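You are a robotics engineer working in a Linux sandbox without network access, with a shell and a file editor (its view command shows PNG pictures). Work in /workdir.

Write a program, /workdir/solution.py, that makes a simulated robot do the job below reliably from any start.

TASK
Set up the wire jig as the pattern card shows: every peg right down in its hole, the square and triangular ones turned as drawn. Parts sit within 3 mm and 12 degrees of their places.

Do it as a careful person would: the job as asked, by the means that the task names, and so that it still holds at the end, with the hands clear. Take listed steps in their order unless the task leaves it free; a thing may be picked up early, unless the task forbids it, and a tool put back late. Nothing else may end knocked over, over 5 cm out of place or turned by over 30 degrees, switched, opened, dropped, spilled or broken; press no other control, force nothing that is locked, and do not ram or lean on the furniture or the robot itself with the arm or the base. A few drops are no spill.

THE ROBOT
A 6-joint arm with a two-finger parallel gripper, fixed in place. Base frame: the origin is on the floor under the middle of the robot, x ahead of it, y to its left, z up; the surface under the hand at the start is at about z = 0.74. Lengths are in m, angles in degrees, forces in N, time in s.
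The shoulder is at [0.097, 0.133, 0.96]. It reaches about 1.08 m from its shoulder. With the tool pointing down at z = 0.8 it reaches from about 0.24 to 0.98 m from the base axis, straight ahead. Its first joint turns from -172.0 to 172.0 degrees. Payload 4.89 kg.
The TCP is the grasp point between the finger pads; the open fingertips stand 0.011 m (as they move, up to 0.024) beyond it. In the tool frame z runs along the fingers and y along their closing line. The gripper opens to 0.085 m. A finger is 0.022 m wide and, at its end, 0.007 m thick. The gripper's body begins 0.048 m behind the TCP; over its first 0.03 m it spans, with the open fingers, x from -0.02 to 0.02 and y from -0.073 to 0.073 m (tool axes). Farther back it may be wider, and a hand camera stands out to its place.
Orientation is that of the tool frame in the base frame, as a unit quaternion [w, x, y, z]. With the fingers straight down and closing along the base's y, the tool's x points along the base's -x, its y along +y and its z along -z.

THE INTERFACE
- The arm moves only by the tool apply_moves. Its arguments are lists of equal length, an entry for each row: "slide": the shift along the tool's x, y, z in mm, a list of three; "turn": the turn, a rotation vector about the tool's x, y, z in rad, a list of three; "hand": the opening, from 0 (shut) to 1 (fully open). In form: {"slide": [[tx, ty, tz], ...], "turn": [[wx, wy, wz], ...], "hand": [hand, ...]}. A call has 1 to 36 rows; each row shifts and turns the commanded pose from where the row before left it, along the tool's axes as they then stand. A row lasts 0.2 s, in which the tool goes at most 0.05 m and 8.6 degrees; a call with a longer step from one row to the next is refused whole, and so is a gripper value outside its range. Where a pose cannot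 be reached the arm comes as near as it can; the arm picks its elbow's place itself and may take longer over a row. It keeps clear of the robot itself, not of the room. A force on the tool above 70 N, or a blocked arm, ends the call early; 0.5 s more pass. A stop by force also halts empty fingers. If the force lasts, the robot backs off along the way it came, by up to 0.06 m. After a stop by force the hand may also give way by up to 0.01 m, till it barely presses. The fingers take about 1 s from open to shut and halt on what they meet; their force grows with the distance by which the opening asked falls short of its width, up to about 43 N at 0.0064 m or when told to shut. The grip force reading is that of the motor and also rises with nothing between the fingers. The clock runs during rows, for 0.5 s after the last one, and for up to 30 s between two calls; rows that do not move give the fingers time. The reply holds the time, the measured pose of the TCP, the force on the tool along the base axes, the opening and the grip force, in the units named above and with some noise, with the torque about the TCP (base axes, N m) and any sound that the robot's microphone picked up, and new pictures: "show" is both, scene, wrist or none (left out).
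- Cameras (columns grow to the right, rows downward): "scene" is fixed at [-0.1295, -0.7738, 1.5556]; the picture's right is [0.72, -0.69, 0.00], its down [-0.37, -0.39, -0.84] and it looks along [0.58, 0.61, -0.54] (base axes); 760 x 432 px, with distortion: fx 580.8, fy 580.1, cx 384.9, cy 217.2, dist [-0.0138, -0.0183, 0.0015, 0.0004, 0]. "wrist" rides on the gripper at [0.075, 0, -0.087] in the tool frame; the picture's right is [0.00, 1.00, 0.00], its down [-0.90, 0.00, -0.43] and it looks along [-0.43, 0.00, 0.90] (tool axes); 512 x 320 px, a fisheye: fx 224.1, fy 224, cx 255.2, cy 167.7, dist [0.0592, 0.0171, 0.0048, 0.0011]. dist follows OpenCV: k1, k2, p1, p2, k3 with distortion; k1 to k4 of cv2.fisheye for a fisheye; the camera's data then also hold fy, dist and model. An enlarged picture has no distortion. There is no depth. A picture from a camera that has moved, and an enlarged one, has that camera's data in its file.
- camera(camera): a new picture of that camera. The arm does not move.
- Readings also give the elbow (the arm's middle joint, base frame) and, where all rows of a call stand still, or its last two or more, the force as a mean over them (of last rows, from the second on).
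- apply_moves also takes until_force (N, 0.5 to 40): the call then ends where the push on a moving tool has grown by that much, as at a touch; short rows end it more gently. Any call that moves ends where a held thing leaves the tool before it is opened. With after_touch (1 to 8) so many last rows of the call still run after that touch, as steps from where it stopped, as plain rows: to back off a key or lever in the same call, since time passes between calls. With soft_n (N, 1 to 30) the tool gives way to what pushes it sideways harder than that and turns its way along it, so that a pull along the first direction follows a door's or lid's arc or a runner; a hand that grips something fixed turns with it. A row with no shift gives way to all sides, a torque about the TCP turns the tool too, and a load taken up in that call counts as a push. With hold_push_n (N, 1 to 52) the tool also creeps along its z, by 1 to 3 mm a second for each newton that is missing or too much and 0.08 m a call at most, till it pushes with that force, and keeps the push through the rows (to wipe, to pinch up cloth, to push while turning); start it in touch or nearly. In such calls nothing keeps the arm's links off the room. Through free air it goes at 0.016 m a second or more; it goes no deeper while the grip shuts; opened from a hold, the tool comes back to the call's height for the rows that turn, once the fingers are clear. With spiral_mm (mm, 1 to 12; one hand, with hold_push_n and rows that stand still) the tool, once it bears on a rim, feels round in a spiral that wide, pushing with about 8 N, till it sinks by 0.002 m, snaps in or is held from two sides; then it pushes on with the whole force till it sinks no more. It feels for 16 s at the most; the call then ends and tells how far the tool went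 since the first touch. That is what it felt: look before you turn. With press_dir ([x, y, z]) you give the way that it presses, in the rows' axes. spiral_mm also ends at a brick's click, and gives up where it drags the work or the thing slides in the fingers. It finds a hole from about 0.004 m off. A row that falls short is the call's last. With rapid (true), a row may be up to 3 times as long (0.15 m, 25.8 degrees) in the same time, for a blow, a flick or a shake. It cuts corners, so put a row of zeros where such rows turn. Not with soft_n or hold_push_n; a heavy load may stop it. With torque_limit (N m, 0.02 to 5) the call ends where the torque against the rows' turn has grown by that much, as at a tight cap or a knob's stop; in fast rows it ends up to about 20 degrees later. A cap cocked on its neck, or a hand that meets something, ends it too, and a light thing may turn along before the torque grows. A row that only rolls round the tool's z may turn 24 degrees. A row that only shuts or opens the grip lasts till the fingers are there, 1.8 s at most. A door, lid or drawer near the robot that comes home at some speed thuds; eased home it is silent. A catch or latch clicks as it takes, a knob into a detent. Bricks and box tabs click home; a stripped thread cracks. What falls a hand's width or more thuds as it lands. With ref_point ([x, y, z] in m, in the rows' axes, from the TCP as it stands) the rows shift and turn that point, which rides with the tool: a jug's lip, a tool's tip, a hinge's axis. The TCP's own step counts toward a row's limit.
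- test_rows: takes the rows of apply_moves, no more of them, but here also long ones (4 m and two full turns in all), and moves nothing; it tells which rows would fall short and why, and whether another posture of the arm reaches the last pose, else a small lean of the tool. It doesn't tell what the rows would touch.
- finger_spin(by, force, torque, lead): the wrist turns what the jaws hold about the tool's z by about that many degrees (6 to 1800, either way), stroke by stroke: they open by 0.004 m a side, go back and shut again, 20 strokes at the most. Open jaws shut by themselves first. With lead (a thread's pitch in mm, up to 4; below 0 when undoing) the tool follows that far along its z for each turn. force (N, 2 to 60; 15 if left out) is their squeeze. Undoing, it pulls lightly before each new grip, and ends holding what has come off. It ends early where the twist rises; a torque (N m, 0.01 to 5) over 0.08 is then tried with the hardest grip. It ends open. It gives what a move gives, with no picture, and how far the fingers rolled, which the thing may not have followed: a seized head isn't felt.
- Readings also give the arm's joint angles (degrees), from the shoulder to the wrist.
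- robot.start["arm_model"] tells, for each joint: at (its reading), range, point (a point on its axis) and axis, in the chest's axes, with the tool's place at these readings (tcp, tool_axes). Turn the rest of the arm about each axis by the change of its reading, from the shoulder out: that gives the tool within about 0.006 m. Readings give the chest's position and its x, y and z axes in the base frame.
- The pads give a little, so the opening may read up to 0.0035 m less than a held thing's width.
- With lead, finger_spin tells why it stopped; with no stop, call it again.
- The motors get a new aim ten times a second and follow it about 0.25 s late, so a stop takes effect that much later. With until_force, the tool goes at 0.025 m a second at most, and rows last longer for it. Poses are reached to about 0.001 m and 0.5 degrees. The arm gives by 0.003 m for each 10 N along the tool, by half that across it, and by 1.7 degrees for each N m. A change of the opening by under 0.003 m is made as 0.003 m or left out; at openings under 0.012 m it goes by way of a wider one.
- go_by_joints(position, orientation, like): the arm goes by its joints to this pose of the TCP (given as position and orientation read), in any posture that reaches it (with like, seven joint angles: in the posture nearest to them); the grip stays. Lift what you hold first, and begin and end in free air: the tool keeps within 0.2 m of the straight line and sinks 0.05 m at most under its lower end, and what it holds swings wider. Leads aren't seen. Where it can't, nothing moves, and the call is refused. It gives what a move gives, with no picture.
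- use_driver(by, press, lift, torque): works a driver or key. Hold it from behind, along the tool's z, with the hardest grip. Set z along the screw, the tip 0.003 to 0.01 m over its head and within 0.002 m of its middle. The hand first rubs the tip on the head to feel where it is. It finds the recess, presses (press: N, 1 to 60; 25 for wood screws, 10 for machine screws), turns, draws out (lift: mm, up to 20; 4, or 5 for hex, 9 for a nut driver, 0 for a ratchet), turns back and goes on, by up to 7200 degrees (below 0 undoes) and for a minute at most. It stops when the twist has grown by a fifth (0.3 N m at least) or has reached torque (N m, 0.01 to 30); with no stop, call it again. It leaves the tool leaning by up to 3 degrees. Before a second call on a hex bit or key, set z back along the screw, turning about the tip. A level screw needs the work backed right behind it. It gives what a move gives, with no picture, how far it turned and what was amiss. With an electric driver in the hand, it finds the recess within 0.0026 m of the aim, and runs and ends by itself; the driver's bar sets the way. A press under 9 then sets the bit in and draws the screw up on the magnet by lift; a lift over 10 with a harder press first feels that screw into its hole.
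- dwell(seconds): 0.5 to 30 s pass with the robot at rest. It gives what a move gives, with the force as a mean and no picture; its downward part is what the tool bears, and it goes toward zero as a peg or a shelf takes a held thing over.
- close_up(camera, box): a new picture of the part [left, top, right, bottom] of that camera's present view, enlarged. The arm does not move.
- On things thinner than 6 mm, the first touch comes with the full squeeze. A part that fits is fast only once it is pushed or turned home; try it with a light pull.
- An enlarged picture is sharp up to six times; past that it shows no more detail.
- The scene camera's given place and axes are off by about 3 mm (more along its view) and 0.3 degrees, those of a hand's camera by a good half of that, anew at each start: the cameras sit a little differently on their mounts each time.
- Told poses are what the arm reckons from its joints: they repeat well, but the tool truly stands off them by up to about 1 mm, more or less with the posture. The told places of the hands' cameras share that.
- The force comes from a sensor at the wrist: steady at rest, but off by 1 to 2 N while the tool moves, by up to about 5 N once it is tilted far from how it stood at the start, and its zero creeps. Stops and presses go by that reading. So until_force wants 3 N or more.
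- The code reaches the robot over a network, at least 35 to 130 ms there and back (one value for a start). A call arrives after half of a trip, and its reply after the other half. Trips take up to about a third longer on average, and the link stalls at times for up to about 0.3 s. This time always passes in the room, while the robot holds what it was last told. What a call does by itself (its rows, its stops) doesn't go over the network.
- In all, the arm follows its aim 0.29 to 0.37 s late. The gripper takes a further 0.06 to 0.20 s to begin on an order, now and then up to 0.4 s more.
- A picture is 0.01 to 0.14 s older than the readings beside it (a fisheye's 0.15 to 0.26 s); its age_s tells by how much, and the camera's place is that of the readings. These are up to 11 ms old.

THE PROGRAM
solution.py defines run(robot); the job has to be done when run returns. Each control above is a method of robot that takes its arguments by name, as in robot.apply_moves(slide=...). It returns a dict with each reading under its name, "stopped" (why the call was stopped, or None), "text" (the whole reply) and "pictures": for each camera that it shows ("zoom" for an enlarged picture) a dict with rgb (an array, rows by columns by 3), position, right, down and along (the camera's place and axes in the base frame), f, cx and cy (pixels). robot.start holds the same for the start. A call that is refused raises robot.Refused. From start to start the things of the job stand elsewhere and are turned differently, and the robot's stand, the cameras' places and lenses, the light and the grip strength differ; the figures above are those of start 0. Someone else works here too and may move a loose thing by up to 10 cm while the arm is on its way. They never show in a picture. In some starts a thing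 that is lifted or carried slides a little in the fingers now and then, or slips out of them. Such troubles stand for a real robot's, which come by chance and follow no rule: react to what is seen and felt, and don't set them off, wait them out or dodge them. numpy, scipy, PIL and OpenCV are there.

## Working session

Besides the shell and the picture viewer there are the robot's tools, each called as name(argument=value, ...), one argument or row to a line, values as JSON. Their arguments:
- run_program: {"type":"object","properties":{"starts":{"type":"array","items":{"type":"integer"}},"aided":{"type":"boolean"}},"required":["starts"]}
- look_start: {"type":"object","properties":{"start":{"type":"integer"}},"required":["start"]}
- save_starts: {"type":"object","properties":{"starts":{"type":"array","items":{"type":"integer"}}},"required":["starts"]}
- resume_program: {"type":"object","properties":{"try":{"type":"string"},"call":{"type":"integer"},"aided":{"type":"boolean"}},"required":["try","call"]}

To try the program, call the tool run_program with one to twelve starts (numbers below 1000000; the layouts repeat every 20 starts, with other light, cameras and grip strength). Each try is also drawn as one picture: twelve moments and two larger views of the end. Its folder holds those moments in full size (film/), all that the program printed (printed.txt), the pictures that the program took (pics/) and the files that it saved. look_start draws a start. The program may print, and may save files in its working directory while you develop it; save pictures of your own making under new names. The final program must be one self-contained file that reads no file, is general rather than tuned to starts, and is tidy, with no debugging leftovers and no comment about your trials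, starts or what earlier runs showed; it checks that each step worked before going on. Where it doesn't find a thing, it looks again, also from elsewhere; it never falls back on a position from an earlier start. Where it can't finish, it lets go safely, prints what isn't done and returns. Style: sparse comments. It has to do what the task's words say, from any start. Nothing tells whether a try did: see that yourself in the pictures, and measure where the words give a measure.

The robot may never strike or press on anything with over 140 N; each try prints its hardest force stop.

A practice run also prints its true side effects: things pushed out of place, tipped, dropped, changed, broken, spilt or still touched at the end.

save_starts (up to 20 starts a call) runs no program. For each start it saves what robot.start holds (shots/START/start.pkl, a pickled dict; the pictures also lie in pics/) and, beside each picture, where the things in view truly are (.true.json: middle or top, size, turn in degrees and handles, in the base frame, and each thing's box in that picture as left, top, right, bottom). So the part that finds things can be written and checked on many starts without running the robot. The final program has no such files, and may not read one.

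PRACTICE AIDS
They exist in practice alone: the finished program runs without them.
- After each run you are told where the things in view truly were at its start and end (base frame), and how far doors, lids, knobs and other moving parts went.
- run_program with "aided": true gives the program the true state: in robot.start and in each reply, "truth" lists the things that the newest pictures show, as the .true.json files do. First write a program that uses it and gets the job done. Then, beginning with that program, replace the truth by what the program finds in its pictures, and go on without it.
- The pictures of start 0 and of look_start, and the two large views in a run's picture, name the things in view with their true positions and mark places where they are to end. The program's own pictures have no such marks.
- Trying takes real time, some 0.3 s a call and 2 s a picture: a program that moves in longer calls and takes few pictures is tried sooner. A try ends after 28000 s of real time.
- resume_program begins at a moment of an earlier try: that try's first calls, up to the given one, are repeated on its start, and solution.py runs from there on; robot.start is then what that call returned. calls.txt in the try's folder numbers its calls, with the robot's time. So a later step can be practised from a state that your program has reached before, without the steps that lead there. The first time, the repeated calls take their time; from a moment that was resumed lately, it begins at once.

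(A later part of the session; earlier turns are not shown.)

```bash
cd /workdir && cat src/p5_job.py
```

```text
def slot_name(slot):
    return f"{chr(ord('A') + slot[1])}{slot[0] + 1}"


class Job:
    def __init__(self, robot):
        self.arm, self.bench = Arm(robot), None
        self.setbacks = (Setback, robot.Refused, ArithmeticError, LookupError, ValueError, cv2.error)
        self.pattern, self.seated = {}, {}
        self.loose, self.tried, self.failed = [], [], []

    def rise(self):
        if self.arm.pos[2] < CRUISE - 3 * MM:
            self.arm.go(self.arm.aim.at_height(CRUISE), step=0.015)

    def travel(self, pose, rest=0):
        self.rise()
        goal = pose.at_height(max(pose.pos[2], CRUISE))
        path = [self.arm.aim.upright()] * int(abs(self.arm.aim.tilt) > 25) + [goal.upright()] * int(abs(goal.tilt) > 25)
        self.arm.go(*path, goal, step=0.03 if self.arm.holding else 0.045, rest=rest)

    def look(self, point, radius, yaw=0.0, side=0.0, height=0.07, ahead=0.018, tilt=0.0):
        self.travel(Pose(point + rot_z(yaw) @ rot_y(-tilt) @ (ahead, side, height), yaw, tilt), rest=2)
        return self.arm.zoom(point, radius)

    def find_plate(self, near):
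        """The plate's middle and turn, and the view of its holes that gave them."""
        for x, y in product((0, -0.15, 0.15), (0, -0.2, 0.2)):
            point = near + (x, y, 0)
            for _ in range(3):
                view = self.look(point, 0.18, height=0.27, ahead=0.04)
                dots = dark_dots(view, point, np.eye(3), HOLE_D, 0.3)
                found, slots = find_grid(view.cast(dots, point)[:, :2], PITCH)
                log("plate holes", len(dots), len(slots))  # dbg
                if len(slots) < 12:
                    break
                holes, grid = view.cast(dots[found], point), grid_points(slots, PITCH)
                ratio, middle = np.polyfit(grid[:, 0] + 1j * grid[:, 1], holes[:, 0] + 1j * holes[:, 1], 1)
                if abs(abs(ratio) - 1) > 0.1:
                    break
                if is_whole_grid(slots):
                    centre = np.array([middle.real, middle.imag, point[2]])
                    return centre, np.angle(ratio, deg=True), (view, dots[found], slots)
                point = holes.mean(0)
        raise Setback("the plate was not found")

    def follow_plate(self):
        centre, yaw, _ = self.find_plate(self.bench.centre)
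        log("follow", ((centre - self.bench.centre) * 1000).round(2), round(yaw - self.bench.yaw, 2))  # dbg
        if np.linalg.norm(centre - self.bench.centre) > 2 * MM or abs(yaw - self.bench.yaw) > 1:
            self.bench.place_plate(centre, yaw)
            self.seated = {slot: self.goal(slot) for slot in self.seated}

    def calibrate(self):
        """Measures the plate's place and the camera's true mount together, from views of the holes."""
        centre, yaw, sight = self.find_plate(AHEAD)
        self.bench, sights = Bench(centre, yaw), [sight]
        for turn, tilt, side in ((-80, -20, 0), (-80, 20, 0), (0, 0, -0.06), (0, 0, 0.06), (80, 20, 0), (80, -20, 0)):
            frame = Pose(centre, turn, tilt).frame
            line = frame @ self.arm.eye_axes @ rot((np.radians(14), 0, 0))[:, 2]
            self.travel(Pose(centre - 0.225 * line + frame @ ((0, side, 0) - self.arm.eye), turn, tilt), rest=2)
            view = self.arm.zoom(centre, 0.1)
            dots = dark_dots(view, centre, np.eye(3), HOLE_D, 0.3)
            found, slots = find_grid((view.cast(dots, centre) @ self.bench.frame)[:, :2], PITCH)
            log("cal", len(dots), len(found), self.arm.pos)  # dbg
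            if is_whole_grid(slots):
                sights.append((view, dots[found], slots))
        if len(sights) < 5:
            raise Setback("the plate's holes could not be measured")

        def misfit(x):
            errors = [x[:3] / 4, x[3:6] / 6]
            for view, dots, slots in sights:
                view.remount(x[:6] * MM)
                holes = centre + x[6:9] * MM + grid_points(slots, PITCH) @ rot_z(yaw + x[9]).T
                errors.append(((view.project(holes) - dots) / view.scale(holes)[:, None]).ravel() / MM)
            return np.concatenate(errors)

        result = least_squares(misfit, np.zeros(10), loss="soft_l1", f_scale=0.5)
        log("mount", result.x.round(2), "rms", np.std(result.fun).round(3), (centre + result.x[6:9] * MM).round(4), "yaw %.3f" % (yaw + result.x[9]))  # dbg
        if np.median(np.abs(result.fun)) > 0.6:
            raise Setback("the views of the plate do not agree")
        self.arm.mount = result.x[:6] * MM
        self.bench = Bench(centre + result.x[6:9] * MM, yaw + result.x[9])

    def read_pattern(self):
        """Reads the card till two views agree, and measures its plane from them."""
        bench, readings = self.bench, []
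        z = bench.centre[2]
        for side, aim in ((0.12, 0.06), (0, 0.06), (-0.1, -0.05), (0.05, 0), (0.2, 0.15), (-0.2, -0.15)):
            self.travel(Pose(bench.point(0.05, side, z + 0.38), bench.yaw, 24), rest=2)
            point = bench.point(0.27, aim, z + 0.1)
            view = self.arm.zoom(point, 0.19)
            reading = read_card(view, point)
            if reading is None:
                continue
            marks, dots, slots = reading
            for other, sight in readings:
                if marks.keys() == other.keys() and all(
                        kind is other[slot][0] and (not kind.sides or abs(wrap(turn - other[slot][1], kind.period)) < 5)
                        for slot, (kind, turn) in marks.items()):
                    self.pattern = marks
                    bench.card = card_plane([sight, (view, dots, slots)], point)
                    log("card", bench.card[0] - bench.centre, bench.card[1], len(marks))  # dbg
                    return
            readings.append((marks, (view, dots, slots)))
        raise Setback("the card could not be read")

    def sightings(self, view, point, known):
        found = []
        for kind in KINDS:
            for outline in blobs(view, kind, point, known):
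                pos = view.cast(centroid(outline), self.bench.centre)
                pos = view.cast(centroid(outline), UP * (self.bench.floor(pos) + 12 * MM))
                size = np.ptp(outline, axis=0).max() / view.scale(pos)
                if size < 5 * kind.bound and self.bench.card_distance(pos) > 0:
                    found.append((Sighting(kind, pos), view.shows(outline, 1).all()))
        return found

    def survey(self, wide):
        """Lists the pegs that are not in their holes; a wide survey also covers the table round the board."""
        bench, views, found = self.bench, [], []
        for x, y in product((0, -0.2) if wide else (0,), (0.27, 0, -0.27)):
            point = bench.point(x, y, bench.board_z)
            views.append((self.look(point, 0.4 if wide else 0.195, bench.yaw, height=0.28, ahead=0.04), point))
        if bench.board is None:
            bench.chart([view for view, _ in views])
            log("chart", [((b.outline - bench.centre[:2]) * 1000).round(0)[::2].tolist() for b in bench.blocks[1:]])  # dbg
        for view, point in views:
            found += [(np.linalg.norm(s.pos - view.pos), s)
                      for s, whole in self.sightings(view, point, self.seated.values())
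                      if whole and bench.board.plan_distance(s.pos) < 0.2]
        self.loose = []
        for _, sighting in sorted(found, key=lambda item: item[0]):
            if not self.is_listed(sighting, self.loose):
                self.loose.append(sighting)
        self.loose.sort(key=lambda s: (sum(self.is_listed(s, [t]) for t in self.tried),
                                       bench.floor(s.pos) != bench.centre[2], bench.floor(s.pos), KINDS.index(s.kind)))
        log("survey", len(self.loose), [(s.kind.name[:2], *(s.pos[:2] * 1000).round().astype(int).tolist()) for s in self.loose])  # dbg

    @staticmethod
    def is_listed(sighting, pegs):
        return any(p.kind is sighting.kind and np.linalg.norm((p.pos - sighting.pos)[:2]) < p.kind.bound for p in pegs)

    def end_view(self, peg, views):
        """A view that shows one end of a peg's head."""
        for view in reversed(views):
            if abs(view.sight(peg.pos) @ peg.axis) > 0.45:
                return view
        return self.look(peg.pos, 0.03, wrap(bearing(peg.axis), 180), tilt=20)

    def examine(self, kind, point):
        """A peg's pose from two close views; unlisted pegs round it are added to the list."""
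        known = list(self.seated.values())
        for yaw in (0, 70, -70):
            inward = np.copysign(0.08, (self.bench.centre - point) @ rot_z(yaw)[:, 1])
            views = [self.look(point, 0.05, yaw, inward), self.look(point, 0.042, yaw)]
            sights = [(view, peg_edge(view, kind, point, 0.02, known)) for view in views]
            if all(edge is None for _, edge in sights):
                break
            peg = None if any(edge is None for _, edge in sights) else locate_peg(kind, sights)
            if peg is not None and np.linalg.norm(peg.pos - point) < 0.04:
                peg = fit_peg(with_pin(peg, self.end_view(peg, views)), sights, RESTING)[0]
                log("peg", kind.name, (peg.pos * 1000).round(1), "lean %.1f" % peg.lean, "pin %.0f" % bearing(-peg.axis), "face %.1f" % bearing(peg.frame[:, 0]), "agree %.2f" % agreement(peg, sights))  # dbg
                keep("peg", views[1], peg)  # dbg
                for sighting, whole in self.sightings(views[1], point, known + [peg]):
                    if whole and not self.is_listed(sighting, self.loose + [peg]):
                        self.loose.append(sighting)
                return self.bench.settled(peg, views[1]), views
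            log("  examine failed", yaw, [e is not None for _, e in sights], peg and peg.pos)  # dbg
        raise Setback(f"the {kind.name} peg is not where it was seen")

    def goal(self, slot):
        kind, turn = self.pattern[slot]
        return Peg(kind, self.bench.hole(slot) + UP * HEAD / 2, rot_z(self.bench.yaw + turn))

    def confirm(self, slots, views):
        """Books as seated those of the slots whose pegs the views show right down and turned as drawn."""
        for view in views:
            view.pos = view.pos - self.bench.hole_shift(view)
        for slot in slots:
            goal = self.goal(slot)
            self.seated.pop(slot, None)
            sights = [(view, peg_edge(view, goal.kind, goal.pos, 4 * MM, self.seated.values())) for view in views]
            if any(edge is None for _, edge in sights):
                continue
            peg = fit_peg(goal, sights, SEATED)[0]
            error = peg.pos - goal.pos
            turn = wrap(bearing(peg.frame[:, 0]) - bearing(goal.frame[:, 0]), goal.kind.period)
            log("  seated?", slot_name(slot), (error * 1000).round(1), "lean %.1f turn %.1f agree %.2f" % (peg.lean, turn, agreement(peg, sights)))  # dbg
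            if (agreement(peg, sights) > 0.45 and error.max() < 1.5 * MM and error.min() > -2.5 * MM
                    and (abs(turn) < 6 or not goal.kind.sides)):
                self.seated[slot] = goal
        return all(slot in self.seated for slot in slots)

    def check_plate(self):
        self.follow_plate()
        if self.seated:
            self.confirm(list(self.seated), [self.look(self.bench.centre, 0.1, self.bench.yaw, side, 0.135, 0.055)
                                             for side in (0.06, -0.06)])

    def open_goals(self, peg):
        goals = [(slot, self.bench.yaw + turn) for slot, (kind, turn) in self.pattern.items()
                 if kind is peg.kind and slot not in self.seated]
        return sorted(goals, key=lambda goal: np.linalg.norm(self.bench.hole(goal[0]) - peg.pos))

    def pick(self, plan):
        arm, grip = self.arm, plan.grip
        self.failed.append(grip.pose)
        arm.opening = plan.gap
        self.travel(grip.pose)
        if abs(arm.gap - plan.gap) > 1.5 * MM:
            arm.set_fingers(plan.gap)
        arm.centre_over(grip.pose.pos)
        z = grip.pose.pos[2]
        if grip.height < 3 * MM:
            arm.lower(z + 4 * MM)
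            arm.lower(z - grip.height - 3 * MM, 1.5 * MM)
            log("  floor felt at %.1f" % ((arm.pos[2] + grip.height - z) * 1000))  # dbg
            error = arm.pos[2] + grip.height - z
            arm.go(arm.aim.shifted(UP * grip.height))
        else:
            arm.lower(z)
            error = 0.0
        if arm.pos[2] - z > 3 * MM:
            raise Setback("the fingers met something on the way down")
        held = grip.held.out_of(grip.pose.pos + UP * error, grip.pose.frame).within(arm.pos, arm.frame)
        held = squeezed(held, grip.skewed)[0]
        arm.shut()
        log("  grip", "gap %.1f of %.1f" % (arm.gap * 1000, grip.width * 1000), (held.pos * 1000).round(1))  # dbg
        if not arm.holding or (abs(arm.gap - grip.width) > 4.5 * MM and not grip.skewed):
            arm.set_fingers(plan.gap)
            raise Setback("the fingers did not close on the peg")
        self.rise()
        self.failed.pop()
        return held

    def look_in_hand(self, gripped, height_felt=False):
        """The held peg's pose in the tool frame, and the picture it was measured in."""
        arm = self.arm
        guesses = [guess.out_of(arm.pos, arm.frame) for guess in rolled(gripped, arm.gap)]
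        view = arm.zoom(guesses[0].pos, 0.034)
        fits = [fit_held_peg(view, guess, arm.frame[:, 1], height_felt) for guess in guesses]
        held = max(fits, key=lambda fit: fit[1])[0].within(arm.pos, arm.frame)
        log("  in hand", ((held.pos - gripped.pos) * 1000).round(2), "pin %.1f" % pin_angle(held), [int(f[1]) for f in fits])  # dbg
        keep("hand", view, guesses[0], arm.frame)  # dbg
        return held, view

    def is_down(self, seat, trust_height):
        """Tells whether the held peg is in its hole: by the height of the hand, or else by feel."""
        return (trust_height and abs(self.arm.pos[2] - seat[2]) < 2.5 * MM) or self.arm.is_pinned()

    def insert(self, plan, gripped):
        """Lets go of the peg only once it is felt to be right down in the hole."""
        arm, pose, hole = self.arm, plan.place, self.bench.hole(plan.slot)
        self.travel(pose, rest=2)
        held, height_felt = self.look_in_hand(gripped)[0], False
        for _ in range(4):
            pose = seat_pose(held, hole, None, pose.yaw)
            if not can_tilt(pose.tilt):
                break
            hover = pose.shifted(UP * (PIN + 6 * MM))
            if abs(pose.tilt - arm.aim.tilt) > 5:
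                self.travel(hover)
            arm.move(hover, step=5 * MM, rest=2, until_force=6)
            held, view = self.look_in_hand(gripped, height_felt)
            if abs(pin_angle(held) + pose.tilt) > 4:
                continue
            seat = hole + self.bench.hole_shift(view) - UP * PIN - arm.frame @ held.tip
            arm.centre_over(seat)
            arm.lower(seat[2] - PIN, 3 * MM)
            log("  down", ((arm.pos - seat) * 1000).round(2))  # dbg
            trust_height = not (height_felt or pose.tilt)
            on_rim = arm.pos[2] - seat[2] > 0.7 * PIN and not height_felt
            down = not on_rim and self.is_down(seat, trust_height)
            if not down:
                arm.feel_for_hole()
                log("  spiral", ((arm.pos - seat) * 1000).round(2))  # dbg
                down = self.is_down(seat, trust_height)
            if down:
                log("  in", ((arm.pos - seat) * 1000).round(2))  # dbg
                arm.set_fingers(plan.gap)
                return
            log("  no hole", ((arm.pos - seat) * 1000).round(2))  # dbg
            held = gripped = held.out_of((seat[2] + PIN - arm.pos[2]) * arm.frame[2], np.eye(3))
            height_felt = True
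            arm.go(arm.aim.shifted(UP * (PIN + 3 * MM)), step=0.012)
        raise Setback(f"the peg did not go into {slot_name(plan.slot)}")

    def set_down(self, pose, gap):
        self.travel(pose)
        self.arm.move(pose.shifted(UP * 0.02), step=5 * MM, until_force=5)
        self.arm.lower(pose.pos[2] - 3 * MM, 2 * MM)
        self.arm.set_fingers(gap)

    def plan(self, peg, goals, without=None, beside=None):
        others = [p for p in [*self.loose, *self.seated.values(), beside] if p not in (peg, without, None)]
        return Planner(self.bench, others, self.arm.reaches).plan(peg, goals, self.failed)

    def make_room(self, peg, goals):
        """Moves a seated neighbour that keeps the hand from a peg to a spare hole far from it."""
        def distance(slot):
            return np.linalg.norm(self.bench.hole(slot) - peg.pos)

        near = sorted((slot for slot in self.seated if distance(slot) < 0.05), key=distance)
        spares = [(slot, None) for slot in sorted(ALL_SLOTS, key=distance, reverse=True)]
        for slot in sorted(near, key=lambda slot: self.plan(peg, goals, without=self.seated[slot]) is None):
            plan = self.plan(self.seated[slot], spares, beside=peg)
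            if plan is not None:
                log("  making room", slot_name(slot), "to", slot_name(plan.slot))  # dbg
                neighbour = self.seated.pop(slot)
                self.insert(plan, self.pick(plan))
                self.loose.append(Sighting(neighbour.kind, self.bench.hole(plan.slot) + UP * HEAD / 2))
                return True
        return False

    def fetch(self, sighting):
        """Brings one peg to its hole, by way of a resting place or a spare hole if it has to be turned up."""
        kind, point = sighting.kind, sighting.pos
        self.loose.remove(sighting)
        for _ in range(7):
            peg, views = self.examine(kind, point)
            goals = self.open_goals(peg)
            if np.linalg.norm(peg.tip - self.goal(goals[0][0]).tip) < 4 * MM and self.confirm([goals[0][0]], views):
                return
            plan = self.plan(peg, goals)
            if plan is None:
                log("  no plan")  # dbg
                if self.make_room(peg, goals):
                    continue
                self.loose.append(peg)
                return
            log("  plan", "grip yaw %.0f tilt %.0f" % (plan.grip.pose.yaw, plan.grip.pose.tilt), "place yaw %.0f tilt %.0f" % (plan.place.yaw, plan.place.tilt), plan.slot and slot_name(plan.slot), "gap %.1f" % (plan.gap * 1000))  # dbg
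            held = self.pick(plan)
            point = held.out_of(plan.place.pos, plan.place.frame).pos
            if plan.slot is None:
                self.set_down(plan.place, plan.gap)
                continue
            self.insert(plan, held)
            if plan.turn is not None and self.confirm([plan.slot], [self.look(point, 0.03, plan.place.yaw)]):
                return
        raise Setback(f"the {kind.name} peg could not be seated")

    def let_go(self):
        """Puts down what the hand still holds, and lifts it clear."""
        if self.arm.holding:
            spot = self.bench.resting_places(self.loose + list(self.seated.values()))[0]
            self.set_down(Pose(spot + UP * FINGERTIP), self.arm.holding + 0.012)
        self.rise()

    def missing(self):
        return [slot for slot in self.pattern if slot not in self.seated]

    def fill_plate(self, wide):
        self.survey(wide)
        for _ in range(2):
            for sighting in list(self.loose):
                if self.open_goals(sighting):
                    self.tried.append(sighting)
                    self.fetch(sighting)

    def attempt(self, step, *args):
        try:
            step(*args)
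            return True
        except self.setbacks as setback:
            print("Setback:", setback)
            log("SETBACK", setback)  # dbg
            return False

    def work(self):
        """Works till the plate is seen to match the card, or till five rounds have brought no progress."""
        if not all(any(self.attempt(step) for _ in range(2)) for step in (self.calibrate, self.read_pattern)):
            return False
        most, idle = 0, 0
        while idle < 5:
            self.attempt(self.fill_plate, idle > 0 and not any(map(self.open_goals, self.loose)))
            if self.attempt(self.let_go) and self.attempt(self.check_plate) and not self.missing():
                return True
            idle = 0 if len(self.seated) > most else idle + 1
            most = max(most, len(self.seated))
        return False

    def withdraw(self):
        if self.bench is not None:
            self.let_go()
            self.travel(Pose(self.bench.point(-0.1, 0, CRUISE + 0.15)))


def run(robot):
    job = Job(robot)
    done = job.work()
    if not any(job.attempt(job.withdraw) for _ in range(2)):
        print("Not done: the hand may not be clear.")
    if done:
        print(f"All {len(job.pattern)} pegs are in their holes.")
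    elif not job.pattern:
        print("Not done: no peg is set.")
    elif job.missing():
        print("Not done: no peg in", ", ".join(slot_name(slot) for slot in job.missing()))
    else:
        print("Not done: the finished plate could not be checked.")
```

```bash
cd /workdir && cat src/p4_arm.py && sed -n 1,110p src/p1_vision.py && cat src/dev.py && cat build.py && cat x_drop.py && cat x_resume.py && cat t11.py && cat ed.py
```

```text
class Arm:
    """Moves the tool to poses in the base frame, and aims the wrist camera."""

    def __init__(self, robot):
        self.robot, self.mount, self.holding = robot, np.zeros(6), None
        self.read(robot.start)
        self.adopt()
        self.opening = min(self.gap, FULL_GAP)
        self.lens = {key: value for key, value in robot.start["pictures"]["wrist"].items() if key != "rgb"}
        self.picture_size = np.array(robot.start["pictures"]["wrist"]["rgb"].shape[1::-1])
        self.eye = (np.array(self.lens["position"]) - self.pos) @ self.frame
        self.eye_axes = self.frame.T @ np.array([self.lens[key] for key in ("right", "down", "along")]).T

    def read(self, reply):
        self.pos, self.gap = np.array(reply["position"]), reply["finger_gap"]
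        self.frame = Rotation.from_quat(np.roll(reply["orientation"], -1)).as_matrix()
        return reply.get("stopped")

    def adopt(self):
        """Takes the measured pose as the commanded one."""
        heading = self.frame[:, 1] @ rot_z(90)
        tilt = np.degrees(np.arctan2(self.frame[:, 2] @ heading, -self.frame[2, 2]))
        self.aim, self.aim_frame = Pose(self.pos, bearing(heading), tilt), self.frame

    def rows(self, poses, step, degrees):
        slides, turns = [], []
        start, pos, frame = self.aim, self.aim.pos, self.aim_frame
        for goal in poses:
            shift, yaw, tilt = goal.pos - start.pos, goal.yaw - start.yaw, goal.tilt - start.tilt
            count = int(max(np.linalg.norm(shift) / step, np.hypot(yaw, tilt) / degrees)) + 1
            for share in np.arange(1, count + 1) / count:
                pose = Pose(start.pos + shift * share, start.yaw + yaw * share, start.tilt + tilt * share)
                turn = Rotation.from_matrix(frame.T @ pose.frame).as_rotvec()
                turn *= min(1, np.radians(degrees + 1) / (np.linalg.norm(turn) + 1e-12))
                slides.append(((pose.pos - pos) @ frame / MM).tolist())
                turns.append(turn.tolist())
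                pos, frame = pose.pos, frame @ rot(turn)
            start = goal
        return slides, turns, frame

    def reaches(self, pose):
        slides, turns, _ = self.rows([pose.upright(), pose], 0.2, 20)
        reply = self.robot.test_rows(slide=slides, turn=turns, hand=[self.opening / FULL_GAP] * len(slides))
        return "fall short" not in reply["text"]

    def apply(self, slides, turns, **options):
        hand = [float(self.opening / FULL_GAP)] * len(slides)
        reply = self.robot.apply_moves(slide=slides, turn=turns, hand=hand, **options)
        stopped = self.read(reply)
        log("   apply", len(slides), options, (self.pos * 1000).round(1), self.gap, reply["ft_force"], stopped and stopped[:60])  # dbg
        if self.holding and self.gap < max(self.holding - 5 * MM, MM):
            self.adopt()
            self.shut()
            raise Setback("the peg has slipped in the fingers" if self.holding else "the peg has left the fingers")
        return stopped

    def move(self, *poses, step=0.04, rest=0, **options):
        """Goes through the poses; tells whether the arm was stopped on the way."""
        slides, turns, frame = self.rows(poses, step, 7.5)
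        slides, turns = slides + [STILL] * rest, turns + [STILL] * rest
        for first in range(0, len(slides), 36):
            if self.apply(slides[first:first + 36], turns[first:first + 36], **options):
                self.adopt()
                return True
        self.aim, self.aim_frame = poses[-1], frame
        if (np.linalg.norm(self.pos - self.aim.pos) > 3 * MM
                or Rotation.from_matrix(self.frame.T @ frame).magnitude() > np.radians(1.5)):
            self.adopt()
        return False

    def go(self, *poses, **options):
        for path in (poses, poses[-1:]):
            if self.move(*path, **options):
                raise Setback("the hand met something on its way")
            if np.linalg.norm(self.pos - poses[-1].pos) < 4 * MM:
                return
        raise Setback("the arm did not get where it was sent")

    def centre_over(self, point):
        for _ in range(3):
            error = (point - self.pos) * (1, 1, 0)
            if np.linalg.norm(error) < 0.3 * MM:
                break
            self.go(self.aim.shifted(error))

    def lower(self, z, step=5 * MM):
        """Goes straight down to that height, or to a touch."""
        self.move(self.aim.at_height(z), step=step, until_force=5)

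    def feel_for_hole(self):
        self.apply([STILL] * 2, [STILL] * 2, hold_push_n=10, spiral_mm=4, press_dir=(-self.frame[2]).tolist())
        self.adopt()

    def is_pinned(self):
        """Tells by a light push sideways whether the held peg's pin is in a hole, and lowers it again."""
        lifted = self.aim.shifted(UP * 2.5 * MM)
        self.go(lifted, rest=1)
        pinned = self.move(lifted.shifted(self.frame[:, 1] * 4.5 * MM), step=0.4 * MM, rest=1, until_force=4)
        if not pinned:
            self.go(lifted)
        self.lower(lifted.pos[2] - PIN, 2 * MM)
        return pinned

    def set_fingers(self, opening):
        self.opening, self.holding = min(opening, FULL_GAP), None
        self.apply([STILL], [STILL])

    def shut(self):
        self.set_fingers(0)
        self.holding = self.gap if self.gap > 2 * MM else None

    def zoom(self, point, radius):
        """An enlarged picture of what lies within radius of point."""
        sight = ((point - self.pos) @ self.frame - self.eye) @ self.eye_axes
        angle = np.arctan2(np.hypot(*sight[:2]), sight[2])
        bent = angle * np.polyval(list(self.lens["dist"][::-1]) + [1], angle ** 2)
        middle = (self.lens["cx"], self.lens["cy"]) + self.lens["f"] * bent * sight[:2] / (np.hypot(*sight[:2]) + 1e-9)
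        half = np.clip(self.lens["f"] * np.arctan(radius / np.linalg.norm(sight)), 44, self.picture_size.min() / 2)
        middle = np.clip(middle, half, self.picture_size - half)
        reply = self.robot.close_up(camera="wrist", box=[int(v) for v in np.r_[middle - half, middle + half]])
        return numbered(View(reply["pictures"]["zoom"], self.mount))  # dbg
        return View(reply["pictures"]["zoom"], self.mount)
"""Sets up the wire jig: reads the pattern card, then seats every peg in its hole."""
from collections import namedtuple
from functools import lru_cache
from itertools import islice, product

import cv2
import numpy as np
from scipy.ndimage import map_coordinates
from scipy.optimize import least_squares
from scipy.spatial import cKDTree
from scipy.spatial.transform import Rotation

MM = 0.001
UP = np.array([0.0, 0.0, 1.0])

# Sizes of the parts.
BOARD_T, HOLDER_T, PLATE_T = 12 * MM, 12 * MM, 16 * MM
PLATE_HALF = (80 * MM, 98 * MM)
ROWS, COLS, PITCH, HOLE_D = 7, 9, 18 * MM, 5.7 * MM
CARD_PITCH, CARD_DOT = 27 * MM, 7 * MM
HEAD, PIN = 20 * MM, 9.5 * MM
ALL_SLOTS = list(product(range(ROWS), range(COLS)))
SLOTS = np.array(ALL_SLOTS)

# Where the search for the plate begins, and a height at which the hand and a held peg pass over all pegs.
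AHEAD = np.array([0.65, 0.0, 0.74 + BOARD_T + PLATE_T])
CRUISE = AHEAD[2] + 0.08

# The hand: pads in the tool frame, and the turns that keep camera and wrist clear of the table.
DOWN, ACROSS = np.diag([-1.0, 1.0, -1.0]), np.array([0.0, 1.0, 0.0])
FULL_GAP, FINGERTIP, PAD_HALF = 85 * MM, 24.8 * MM, 11 * MM
MAX_YAW, TILTS = 120, (-50, 40)
STILL = [0.0, 0.0, 0.0]

# How far a fit may shift (mm) and turn (degrees) a peg along the base axes.
RESTING, LEANING = (30, 30, 30, 0.2, 0.2, 90), (30, 30, 30, 60, 60, 90)
SEATED = (0.3, 0.3, 2, 0.3, 0.3, 15)


class Setback(Exception):
    """A step did not go as planned."""


def rot_z(deg):
    c, s = np.cos(np.radians(deg)), np.sin(np.radians(deg))
    return np.array([[c, -s, 0], [s, c, 0], [0, 0, 1]])


def rot_y(deg):
    c, s = np.cos(np.radians(deg)), np.sin(np.radians(deg))
    return np.array([[c, 0, s], [0, 1, 0], [-s, 0, c]])


def rot(vec):
    return cv2.Rodrigues(np.asarray(vec, float))[0]


def unit(v):
    return v / np.linalg.norm(v)


def wrap(deg, period=360.0):
    return (deg + period / 2) % period - period / 2


def bearing(v):
    return np.degrees(np.arctan2(v[1], v[0]))


class Kind:
    """A sort of peg. Its frame sits in the middle of the head, z away from the pin, x through a face."""

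    def __init__(self, name, sides, inradius, hue, saturation):
        self.name, self.sides, self.hue, self.saturation = name, sides, hue, saturation
        self.period, self.grip_period = 360 / max(sides, 1), 360 / np.lcm(max(sides, 1), 2)
        if sides:
            edge = 0.95 * MM
            centres = np.radians((np.arange(sides) + 0.5) * self.period)
            arcs = (centres[:, None] + np.radians(self.period) * np.linspace(-0.5, 0.5, 5)).ravel()
            core = np.repeat(self.ring(centres), 5, 0) * (inradius - edge) / np.cos(np.pi / sides)
            levels = [(core + self.ring(arcs) * edge * np.cos(a), s * (HEAD / 2 - edge + edge * np.sin(a)))
                      for s in (-1, 1) for a in (0, np.pi / 4, np.pi / 2)]
        else:
            ring = self.ring(np.linspace(0, 2 * np.pi, 40, endpoint=False))
            levels = [(ring * inradius, -HEAD / 2), (ring * inradius, HEAD / 2 - MM),
                      (ring * (inradius - MM), HEAD / 2)]
        self.hull = np.vstack([p + UP * z for p, z in levels])
        normals = np.vstack([UP, -UP, self.ring(np.radians(np.arange(sides) * self.period))])
        self.faces = [(n, self.hull @ n > (self.hull @ n).max() - 1.05 * MM) for n in normals]
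        self.bound = np.linalg.norm(self.hull, axis=1).max()

    @staticmethod
    def ring(angles):
        return np.stack([np.cos(angles), np.sin(angles), 0 * angles], -1)


KINDS = [Kind("large round", 0, 13 * MM, (30, 90), 0.50),
         Kind("medium round", 0, 9 * MM, (196, 256), 0.58),
         Kind("triangular", 3, 6.6 * MM, (236, 315), 0.35),
         Kind("square", 4, 8 * MM, (80, 180), 0.40),
         Kind("small round", 0, 6 * MM, (325, 389), 0.42)]


class View:
    """An undistorted picture; mount is the camera's error (shift, turn) in its own axes."""

    def __init__(self, picture, mount=np.zeros(6)):
        self.rgb = np.ascontiguousarray(picture["rgb"])
        self.f, self.centre = picture["f"], np.array([picture["cx"], picture["cy"]])
        self.told = (np.array(picture["position"]),


import pickle
COUNT = [0]


def log(*a):
    with open("log.txt", "a") as f:
        f.write("[%d] " % (COUNT[0] - 1) + " ".join(str(x) for x in a) + "\n")


def numbered(view):
    view.n = COUNT[0]
    COUNT[0] += 1
    return view


def keep(name, view, peg, *more):
    with open("keep.pkl", "ab") as f:
        pickle.dump((name, view.n, peg.kind.name, peg.pos, peg.frame) + more, f)

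import sys
parts=[open(f'src/{n}.py').read() for n in ('p1_vision','p2_pegs','p3_plan','p4_arm','p5_job')]
s=''.join(parts)
if len(sys.argv)>1 and sys.argv[1]=='final':
    s=''.join(l for l in s.splitlines(True) if '# dbg' not in l)
else:
    s+=open('src/dev.py').read()
    for extra in sys.argv[1:]: s+=open(extra).read()
open('solution.py','w').write(s)
print(len(s.splitlines()),'lines')


RNG, LEFT = [None], [5]
_insert = Job.insert
def insert(self, plan, gripped):
    arm = self.arm
    if RNG[0] is None:
        RNG[0] = np.random.default_rng(int(arm.mount[0] * 1e9) % 10 ** 6)
    g = RNG[0]
    if LEFT[0] and g.random() < (0.6 if gripped.kind.sides == 3 else 0.28):
        LEFT[0] -= 1
        share = g.uniform(0, 1)
        goal = plan.place.at_height(CRUISE)
        a = arm.aim
        mid = Pose(a.pos + (goal.pos - a.pos) * share, a.yaw + (goal.yaw - a.yaw) * share, a.tilt + (goal.tilt - a.tilt) * share)
        slides, turns, frame = arm.rows([mid], 0.03, 7.5)
        n = len(slides); slides += [slides[-1]] * 2; turns += [STILL] * 2
        arm.robot.apply_moves(slide=slides, turn=turns, hand=[0.0] * max(0, n - 2) + [0.5] * (n + 2 - max(0, n - 2)))
        arm.read(arm.robot.apply_moves(slide=[STILL], turn=[STILL], hand=[0.0]))
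        arm.adopt(); arm.holding = None
        log("TEST DROP", gripped.kind.name, (arm.pos * 1000).round())
        raise Setback("practice drop")
    _insert(self, plan, gripped)
Job.insert = insert


_run = run
def run(robot):
    if "wrist" not in (robot.start.get("pictures") or {}):
        robot.start = robot.apply_moves(slide=[STILL], turn=[STILL], hand=[0.6], show="wrist")
    _run(robot)
import os,time; os.chdir('/tmp')
import sys; sys.path.insert(0,'/workdir')
from solution import *
b=Bench(np.array([0.6255,-0.04,0.768]),0.0)
b.card=(b.centre+[0.2455,0.06,0.0919],np.array([-0.867,0,0.498]))
b.board=b.slab((-0.157,0.169),(-0.4,0.4),b.board_z); b.blocks[1:]=[b.board]
for k,x,z,lean,pin in ((4,0.168,0.7445,90,89),(2,0.1715,0.752,83,-74),(1,0.172,0.748,90,91),(4,0.166,0.746,90,91),(3,0.173,0.7473,90,126),(0,0.1705,0.757,32,178),(1,0.172,0.7545,38,179),(2,0.1757,0.756,31,175),(1,0.170,0.7575,29,176),(3,0.171,0.757,33,156),(3,0.1725,0.758,32,-177),(2,0.174,0.7567,38,-163),(4,0.171,0.754,35,180),(4,0.169,0.749,90,140),(4,0.169,0.752,70,0),(1,0.169,0.754,80,10),(4,0.172,0.752,150,0)):
    p=Peg(KINDS[k],b.point(x,0.03,z),rot_z(pin+180)@rot_y(lean))
    t=time.time();pl=Planner(b,[Peg(KINDS[0],b.hole((3,4))+UP*0.01),Peg(KINDS[1],b.hole((6,4))+UP*0.01),Peg(KINDS[3],b.hole((5,2))+UP*0.01)],lambda p:True).plan(p,[((3,4),0)]);t=time.time()-t
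    if pl is None: print(k,x,z,lean,pin,None,'%.1fs'%t); continue
    g=pl.grip; c=g.pose.pos+g.pose.frame@(np.sign(g.pose.tilt)*PAD_HALF,0,FINGERTIP)
    print(k,x,z,lean,pin,'yaw %.0f tilt %.0f'%(g.pose.yaw,g.pose.tilt),g.skewed,((c-p.pos)*1000).round(1),'merit %.1f gap %.1f'%(g.merit,pl.gap*1000),pl.slot,round(pl.place.yaw),round(pl.place.tilt),'%.1fs'%t)
def sub(path, a, b, n=1):
    s=open(path).read(); assert s.count(a)==n,(path,a,s.count(a)); open(path,'w').write(s.replace(a,b))
def cut(path, a, b, new):
    s=open(path).read(); i=s.index(a); j=s.index(b,i) if b else len(s); open(path,'w').write(s[:i]+new+s[j:])
P1,P2,P3,P4,P5=['src/%s.py'%n for n in ('p1_vision','p2_pegs','p3_plan','p4_arm','p5_job')]
```

```bash
cd /workdir && grep -n "" runs/025_start1010/log.txt | sed -n 1,140p | cut -c1-260; ls runs/025_start1010
```

```text
1:[-1]    apply 13 {} [ 690.     0.  1037.8] 0.0853 [-0.2, 0.7, -0.1] None
2:[0] plate holes 71 63
3:[0]    apply 13 {} [ 635.2 -111.3  883.1] 0.0853 [1.3, 1.0, 0.4] None
4:[1] cal 63 63 [ 0.6352 -0.1113  0.8831]
5:[1]    apply 8 {} [619.4 -21.6 905. ] 0.0853 [-2.3, 0.6, -0.3] None
6:[2] cal 64 63 [ 0.6194 -0.0216  0.905 ]
7:[2]    apply 13 {} [654.3 -98.2 901.7] 0.0853 [-0.6, 0.7, 0.3] None
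8:[3] cal 63 63 [ 0.6543 -0.0982  0.9017]
9:[3]    apply 5 {} [654.6  22.  901.5] 0.0853 [0.0, 0.5, 0.5] None
10:[4] cal 63 63 [0.6546 0.022  0.9015]
11:[4]    apply 13 {} [621.5 -52.7 904.6] 0.0853 [0.9, 1.2, 1.1] None
12:[5] cal 63 63 [ 0.6215 -0.0527  0.9046]
13:[5]    apply 8 {} [637.6  37.6 883.1] 0.0853 [-1.7, 1.4, -0.6] None
14:[6] cal 63 63 [0.6376 0.0376 0.8831]
15:[6] mount [-1.3  -0.7   0.65 -2.53  0.4  -0.91  0.61 -1.36 -0.57  0.04] rms 0.109 [ 0.6238 -0.0379  0.7674] yaw 0.082
16:[6]    apply 15 {} [ 673.7   81.3 1148. ] 0.0853 [-1.0, -0.2, 1.0] None
17:[7]    apply 5 {} [ 673.9  -38.3 1147.6] 0.0853 [-0.6, 0.0, 1.8] None
18:[8] card pitch 0.025571267672371535
19:[8] card [0.24335439 0.07113001 0.09175613] [-8.65336114e-01  5.26060096e-04  5.01191714e-01] 13
20:[8]    apply 9 {} [ 663.4  232.1 1031.6] 0.0853 [-0.5, 0.9, 0.1] None
21:[9]    apply 9 {} [ 663.3  -38.2 1031.3] 0.0853 [-0.1, 1.6, 0.4] None
22:[10]    apply 9 {} [ 663.9 -308.6 1031.6] 0.0853 [-0.1, 0.8, -0.4] None
23:[11] chart [[[178.0, -398.0], [-160.0, 407.0]], [[78.0, -150.0], [-77.0, -292.0]], [[79.0, 292.0], [-79.0, 149.0]]]
24:[11] survey 13 [('me', 739, -195), ('sq', 621, -355), ('la', 624, -258), ('me', 568, 232), ('me', 624, 130), ('tr', 624, 181), ('sq', 568, 130), ('sm', 624, 232), ('sm', 569, -258), ('sm', 568, 181), ('sm', 569, -208), ('sm', 679, -258), ('sm', 678, 132)]
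25:[11]    apply 9 {} [ 756.9 -114.7  847.9] 0.0853 [0.0, 1.2, 0.3] None
26:[12]    apply 4 {} [ 757.  -195.2  847.8] 0.0853 [0.8, 1.2, 0.3] None
27:[13]   pin contrast 0.02 facing 0.95
28:[13] peg medium round [ 736.3 -196.7  771.3] lean 0.4 pin -28 face -1.3 agree 1.00
29:[13]   plan grip yaw 0 tilt 0 place yaw 0 tilt 0 H3 gap 30.0
30:[13]    apply 1 {} [ 736.2 -196.8  848. ] 0.0301 [-0.2, 0.8, 0.6] None
31:[13]    apply 12 {'until_force': 5} [ 736.5 -196.9  790.3] 0.0301 [0.0, 0.9, 1.0] None
32:[13]    apply 1 {} [ 736.4 -196.9  790.3] 0.018 [-0.2, 0.8, 1.3] None
33:[13]   grip gap 18.0 of 18.0 [ 0.2  0.  19. ]
34:[13]    apply 4 {} [ 736.1 -196.8  848.7] 0.018 [-0.2, 0.1, -0.3] None
35:[13]    apply 8 {} [605.1 -92.3 848.4] 0.018 [0.0, 0.3, 0.5] None
36:[14]   in hand [-0.04  0.4  -0.02] pin 0.3 [76]
37:[14]    apply 10 {'until_force': 6} [604.6 -93.1 812.7] 0.018 [-0.4, 1.2, 0.5] None
38:[15]   in hand [-0.03  0.34 -0.01] pin 0.3 [96]
39:[15]   holes 6 [ 0.08  0.32 -0.15]
40:[15]    apply 1 {} [606.6 -91.8 812.5] 0.018 [0.0, 0.8, -0.3] None
41:[15]    apply 1 {} [606.6 -91.9 812.6] 0.018 [-0.2, 1.1, -0.2] None
42:[15]    apply 1 {} [604.8 -91.8 812.5] 0.018 [0.0, 0.7, -0.4] None
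43:[15]    apply 9 {'until_force': 5} [605.1 -91.7 806.3] 0.018 [-0.3, 0.7, 1.4] stopped in row 4: the force on the tool changed by as much a
44:[15]   down [-0.93  0.33 10.05]
45:[15]    apply 2 {'hold_push_n': 10, 'spiral_mm': 4, 'press_dir': [0.001997994006017982, -0.002001993994018018, 0.9999960000120002]} [606.  -93.1 796.8] 0.018 [-0.8, 0.1, 1.7] stopped in row 2: it sank and bears again, or is held from t
46:[15]   spiral [-0.03 -1.07  0.55]
47:[15]   in [-0.03 -1.07  0.55]
48:[15]    apply 1 {} [606.  -93.1 796.8] 0.0304 [-0.9, 0.7, 0.5] None
49:[15]    apply 4 {} [606.2 -93.  847.6] 0.0304 [-0.3, 1.2, -0.2] None
50:[15]    apply 3 {} [623.8 -91.9 848.1] 0.0304 [-0.4, 0.7, 0.2] None
51:[16]   holes 10 [-0.03 -0.01 -0.1 ]
52:[16]   seated? H3 [0.3 0.2 0.3] lean 0.1 turn 4.8 agree 1.00
53:[16]    apply 7 {} [ 639.8 -274.9  847.7] 0.0304 [0.1, 1.4, -0.2] None
54:[17]    apply 4 {} [ 639.6 -355.1  847.9] 0.0304 [-0.1, 0.5, 0.0] None
55:[18]   pin contrast 0.02 facing 0.94
56:[18] peg square [ 620.6 -352.8  771.6] lean 0.1 pin -61 face -10.9 agree 0.99
57:[18]   plan grip yaw 79 tilt 0 place yaw 45 tilt 0 G6 gap 28.0
58:[18]    apply 11 {} [ 621.  -352.3  847.7] 0.0273 [-0.9, 0.6, 0.9] None
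59:[18]    apply 1 {} [ 620.9 -352.5  847.8] 0.0273 [-0.6, 0.7, 0.8] None
60:[18]    apply 1 {} [ 620.1 -353.1  847.5] 0.0273 [-0.6, 0.8, 0.9] None
61:[18]    apply 1 {} [ 620.2 -353.1  847.6] 0.0273 [-0.4, 0.8, 1.0] None
62:[18]    apply 12 {'until_force': 5} [ 621.1 -353.5  789. ] 0.0273 [0.5, 1.0, 0.5] None
63:[18]    apply 1 {} [ 621.  -353.5  788.9] 0.0161 [0.4, 0.8, 0.8] None
64:[18]   grip gap 16.1 of 16.0 [-0.5  0.  17.4]
65:[18]    apply 4 {} [ 620.9 -353.3  847.4] 0.0161 [-0.3, 0.1, 0.5] None
66:[18]    apply 12 {} [660.2 -73.9 847.9] 0.0161 [-0.3, 0.1, 0.5] None
67:[19]   in hand [0.53 0.02 0.38] pin -0.1 [162]
68:[19]    apply 10 {'until_force': 6} [660.7 -73.8 810.5] 0.0161 [-0.4, 1.0, 0.5] None
69:[20]   in hand [0.94 0.04 0.81] pin -0.1 [207]
70:[20]   holes 6 [-0.17  0.12  0.01]
71:[20]    apply 1 {} [660.2 -72.9 810.6] 0.0161 [0.0, 0.7, 0.4] None
72:[20]    apply 1 {} [659.4 -73.6 810.6] 0.0161 [0.3, 0.6, 0.3] None
73:[20]    apply 1 {} [659.4 -73.6 810.5] 0.0161 [0.3, 0.4, 0.8] None
74:[20]    apply 9 {'until_force': 5} [659.9 -74.2 805. ] 0.0161 [-0.4, 1.4, 1.1] stopped in row 4: the force on the tool changed by as much a
75:[20]   down [ 0.01 -0.73  9.36]
76:[20]    apply 2 {'hold_push_n': 10, 'spiral_mm': 4, 'press_dir': [0.002928623546932942, 0.003378412146291244, 0.9999900046977924]} [661.3 -74.5 795.4] 0.0161 [0.5, 0.5, 0.9] stopped in row 2: it sank and bears again, or is held from t
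77:[20]   spiral [ 1.41 -1.03 -0.24]
78:[20]   in [ 1.41 -1.03 -0.24]
79:[20]    apply 1 {} [661.3 -74.5 795.4] 0.0276 [-0.1, 0.9, 0.5] None
80:[20]    apply 4 {} [661.2 -74.6 847.5] 0.0276 [-1.0, 0.7, 0.0] None
81:[20]    apply 3 {} [673.2 -60.9 847.7] 0.0276 [-0.6, -0.4, 0.5] None
82:[21]   holes 12 [ 0.    0.25 -0.02]
83:[21]   seated? G6 [-0.1  0.3  0.1] lean 0.1 turn -0.0 agree 0.99
84:[21]    apply 9 {} [ 642.5 -178.2  847.5] 0.0276 [0.3, 0.8, 0.5] None
85:[22]    apply 4 {} [ 642.6 -258.   847.8] 0.0276 [-0.3, 0.5, 0.3] None
86:[23]   pin contrast 0.02 facing 0.94
87:[23] peg large round [ 624.5 -258.   773.5] lean 0.3 pin -31 face 1.0 agree 1.00
88:[23]   plan grip yaw 0 tilt 0 place yaw 0 tilt 0 E4 gap 38.0
89:[23]    apply 1 {} [ 625.3 -257.9  847.4] 0.0375 [-0.5, -0.1, 0.1] None
90:[23]    apply 1 {} [ 624.2 -257.6  847.7] 0.0375 [-0.3, 0.8, 0.0] None
91:[23]    apply 1 {} [ 624.8 -258.5  847.6] 0.0375 [0.1, 0.2, 0.2] None
92:[23]    apply 1 {} [ 624.4 -257.7  847.8] 0.0375 [-0.6, 1.0, 0.1] None
93:[23]    apply 12 {'until_force': 5} [ 624.1 -257.7  793.1] 0.0375 [-0.4, 1.0, 0.5] None
94:[23]    apply 1 {} [ 624.4 -258.6  793.3] 0.026 [-0.7, -1.5, 0.8] None
95:[23]   grip gap 26.0 of 26.0 [-0.5 -0.  19.6]
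96:[23]    apply 4 {} [ 624.1 -257.8  848.8] 0.026 [-0.3, 1.4, 0.3] None
97:[23]    apply 10 {} [623.9 -37.6 848.2] 0.026 [-0.3, 0.2, -0.2] None
98:[24]   in hand [-0.09  0.43 -0.07] pin 0.5 [140]
99:[24]    apply 10 {'until_force': 6} [623.2 -38.8 813. ] 0.026 [-0.8, 0.5, 0.4] None
100:[25]   in hand [-0.07  0.37 -0.05] pin 0.5 [126]
101:[25]   holes 6 [0.14 0.4  0.41]
102:[25]    apply 1 {} [623.5 -37.2 812.9] 0.026 [-0.7, 0.5, 0.1] None
103:[25]    apply 1 {} [623.5 -37.2 812.9] 0.026 [-0.8, 0.4, -0.1] None
104:[25]    apply 1 {} [623.1 -38.7 813. ] 0.026 [0.1, 1.3, -0.2] None
105:[25]    apply 9 {'until_force': 5} [623.8 -39.  797.4] 0.026 [0.6, 0.5, 1.3] stopped in row 8: the force on the tool changed by as much a
106:[25]   down [ 0.41 -1.26  0.05]
107:[25]   in [ 0.41 -1.26  0.05]
108:[25]    apply 1 {} [623.8 -38.9 797.4] 0.0384 [0.3, 0.9, 1.1] None
109:[25]    apply 4 {} [623.2 -38.5 847.4] 0.0384 [-0.3, 0.6, 0.1] None
110:[25]    apply 3 {} [641.1 -37.6 847.7] 0.0384 [-0.7, 1.1, 0.8] None
111:[26]   holes 10 [0.06 0.18 0.21]
112:[26]   seated? E4 [ 0.2  0.2 -0.6] lean 0.1 turn -0.8 agree 0.94
113:[26]    apply 7 {} [585.6 152.  848.1] 0.0384 [0.1, 0.1, -0.2] None
114:[27]    apply 4 {} [585.5 231.8 848.2] 0.0384 [-0.1, 0.3, 0.6] None
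115:[28]   pin contrast 0.03 facing 0.94
116:[28] peg medium round [568.9 232.5 773.6] lean 0.5 pin 31 face -1.1 agree 0.83
117:[28]   plan grip yaw 0 tilt 0 place yaw 0 tilt 0 B3 gap 30.0
118:[28]    apply 1 {} [569.6 232.6 848.1] 0.0304 [0.4, -0.2, -0.2] None
119:[28]    apply 1 {} [568.7 232.3 848.1] 0.0304 [0.2, 0.7, -0.1] None
120:[28]    apply 12 {'until_force': 5} [568.5 233.  792.6] 0.0304 [-0.4, 1.2, -0.2] None
121:[28]    apply 1 {} [568.7 231.8 792.9] 0.018 [-0.8, -2.5, 1.0] None
122:[28]   grip gap 18.0 of 18.0 [-0.3 -0.  19. ]
123:[28]    apply 4 {} [568.4 232.9 848.9] 0.018 [-0.4, 0.3, -0.3] None
124:[28]    apply 10 {} [605.1  16.9 848.4] 0.018 [0.1, 1.2, 0.7] None
125:[29]   in hand [0.08 0.5  0.07] pin 0.2 [90]
126:[29]    apply 10 {'until_force': 6} [605.1  15.5 812.2] 0.0177 [0.4, 0.5, 0.4] None
127:[30]   in hand [-0.04  0.35 -0.03] pin 0.2 [96]
128:[30]   holes 9 [0.25 0.34 0.13]
129:[30]    apply 1 {} [605.9  16.3 812.4] 0.0177 [0.4, 0.3, 0.3] None
130:[30]    apply 1 {} [604.6  16.6 812.3] 0.0177 [0.4, 0.7, 0.3] None
131:[30]    apply 1 {} [606.   16.1 812.2] 0.0177 [-0.5, 0.8, 0.2] None
132:[30]    apply 9 {'until_force': 5} [605.5  15.1 796.6] 0.0177 [0.2, -0.2, 0.8] stopped in row 8: the force on the tool changed by as much a
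133:[30]   down [ 0.12 -0.95  0.03]
134:[30]   in [ 0.12 -0.95  0.03]
135:[30]    apply 1 {} [605.5  15.1 796.6] 0.0304 [0.0, 0.2, 0.3] None
136:[30]    apply 4 {} [605.8  15.6 847.7] 0.0304 [-0.2, 0.4, 0.4] None
137:[30]    apply 3 {} [624.8  16.7 847.5] 0.0304 [-0.7, 0.5, 1.1] None
138:[31]   holes 12 [0.01 0.18 0.14]
139:[31]   seated? B3 [ 0.1  0.2 -0.1] lean 0.1 turn -4.5 agree 1.00
140:[31]    apply 3 {} [642.2  50.1 847.8] 0.0304 [-0.9, 0.0, 0.2] None
calls.txt
film
film.png
keep.pkl
log.txt
pics
printed.txt
solution.py
```

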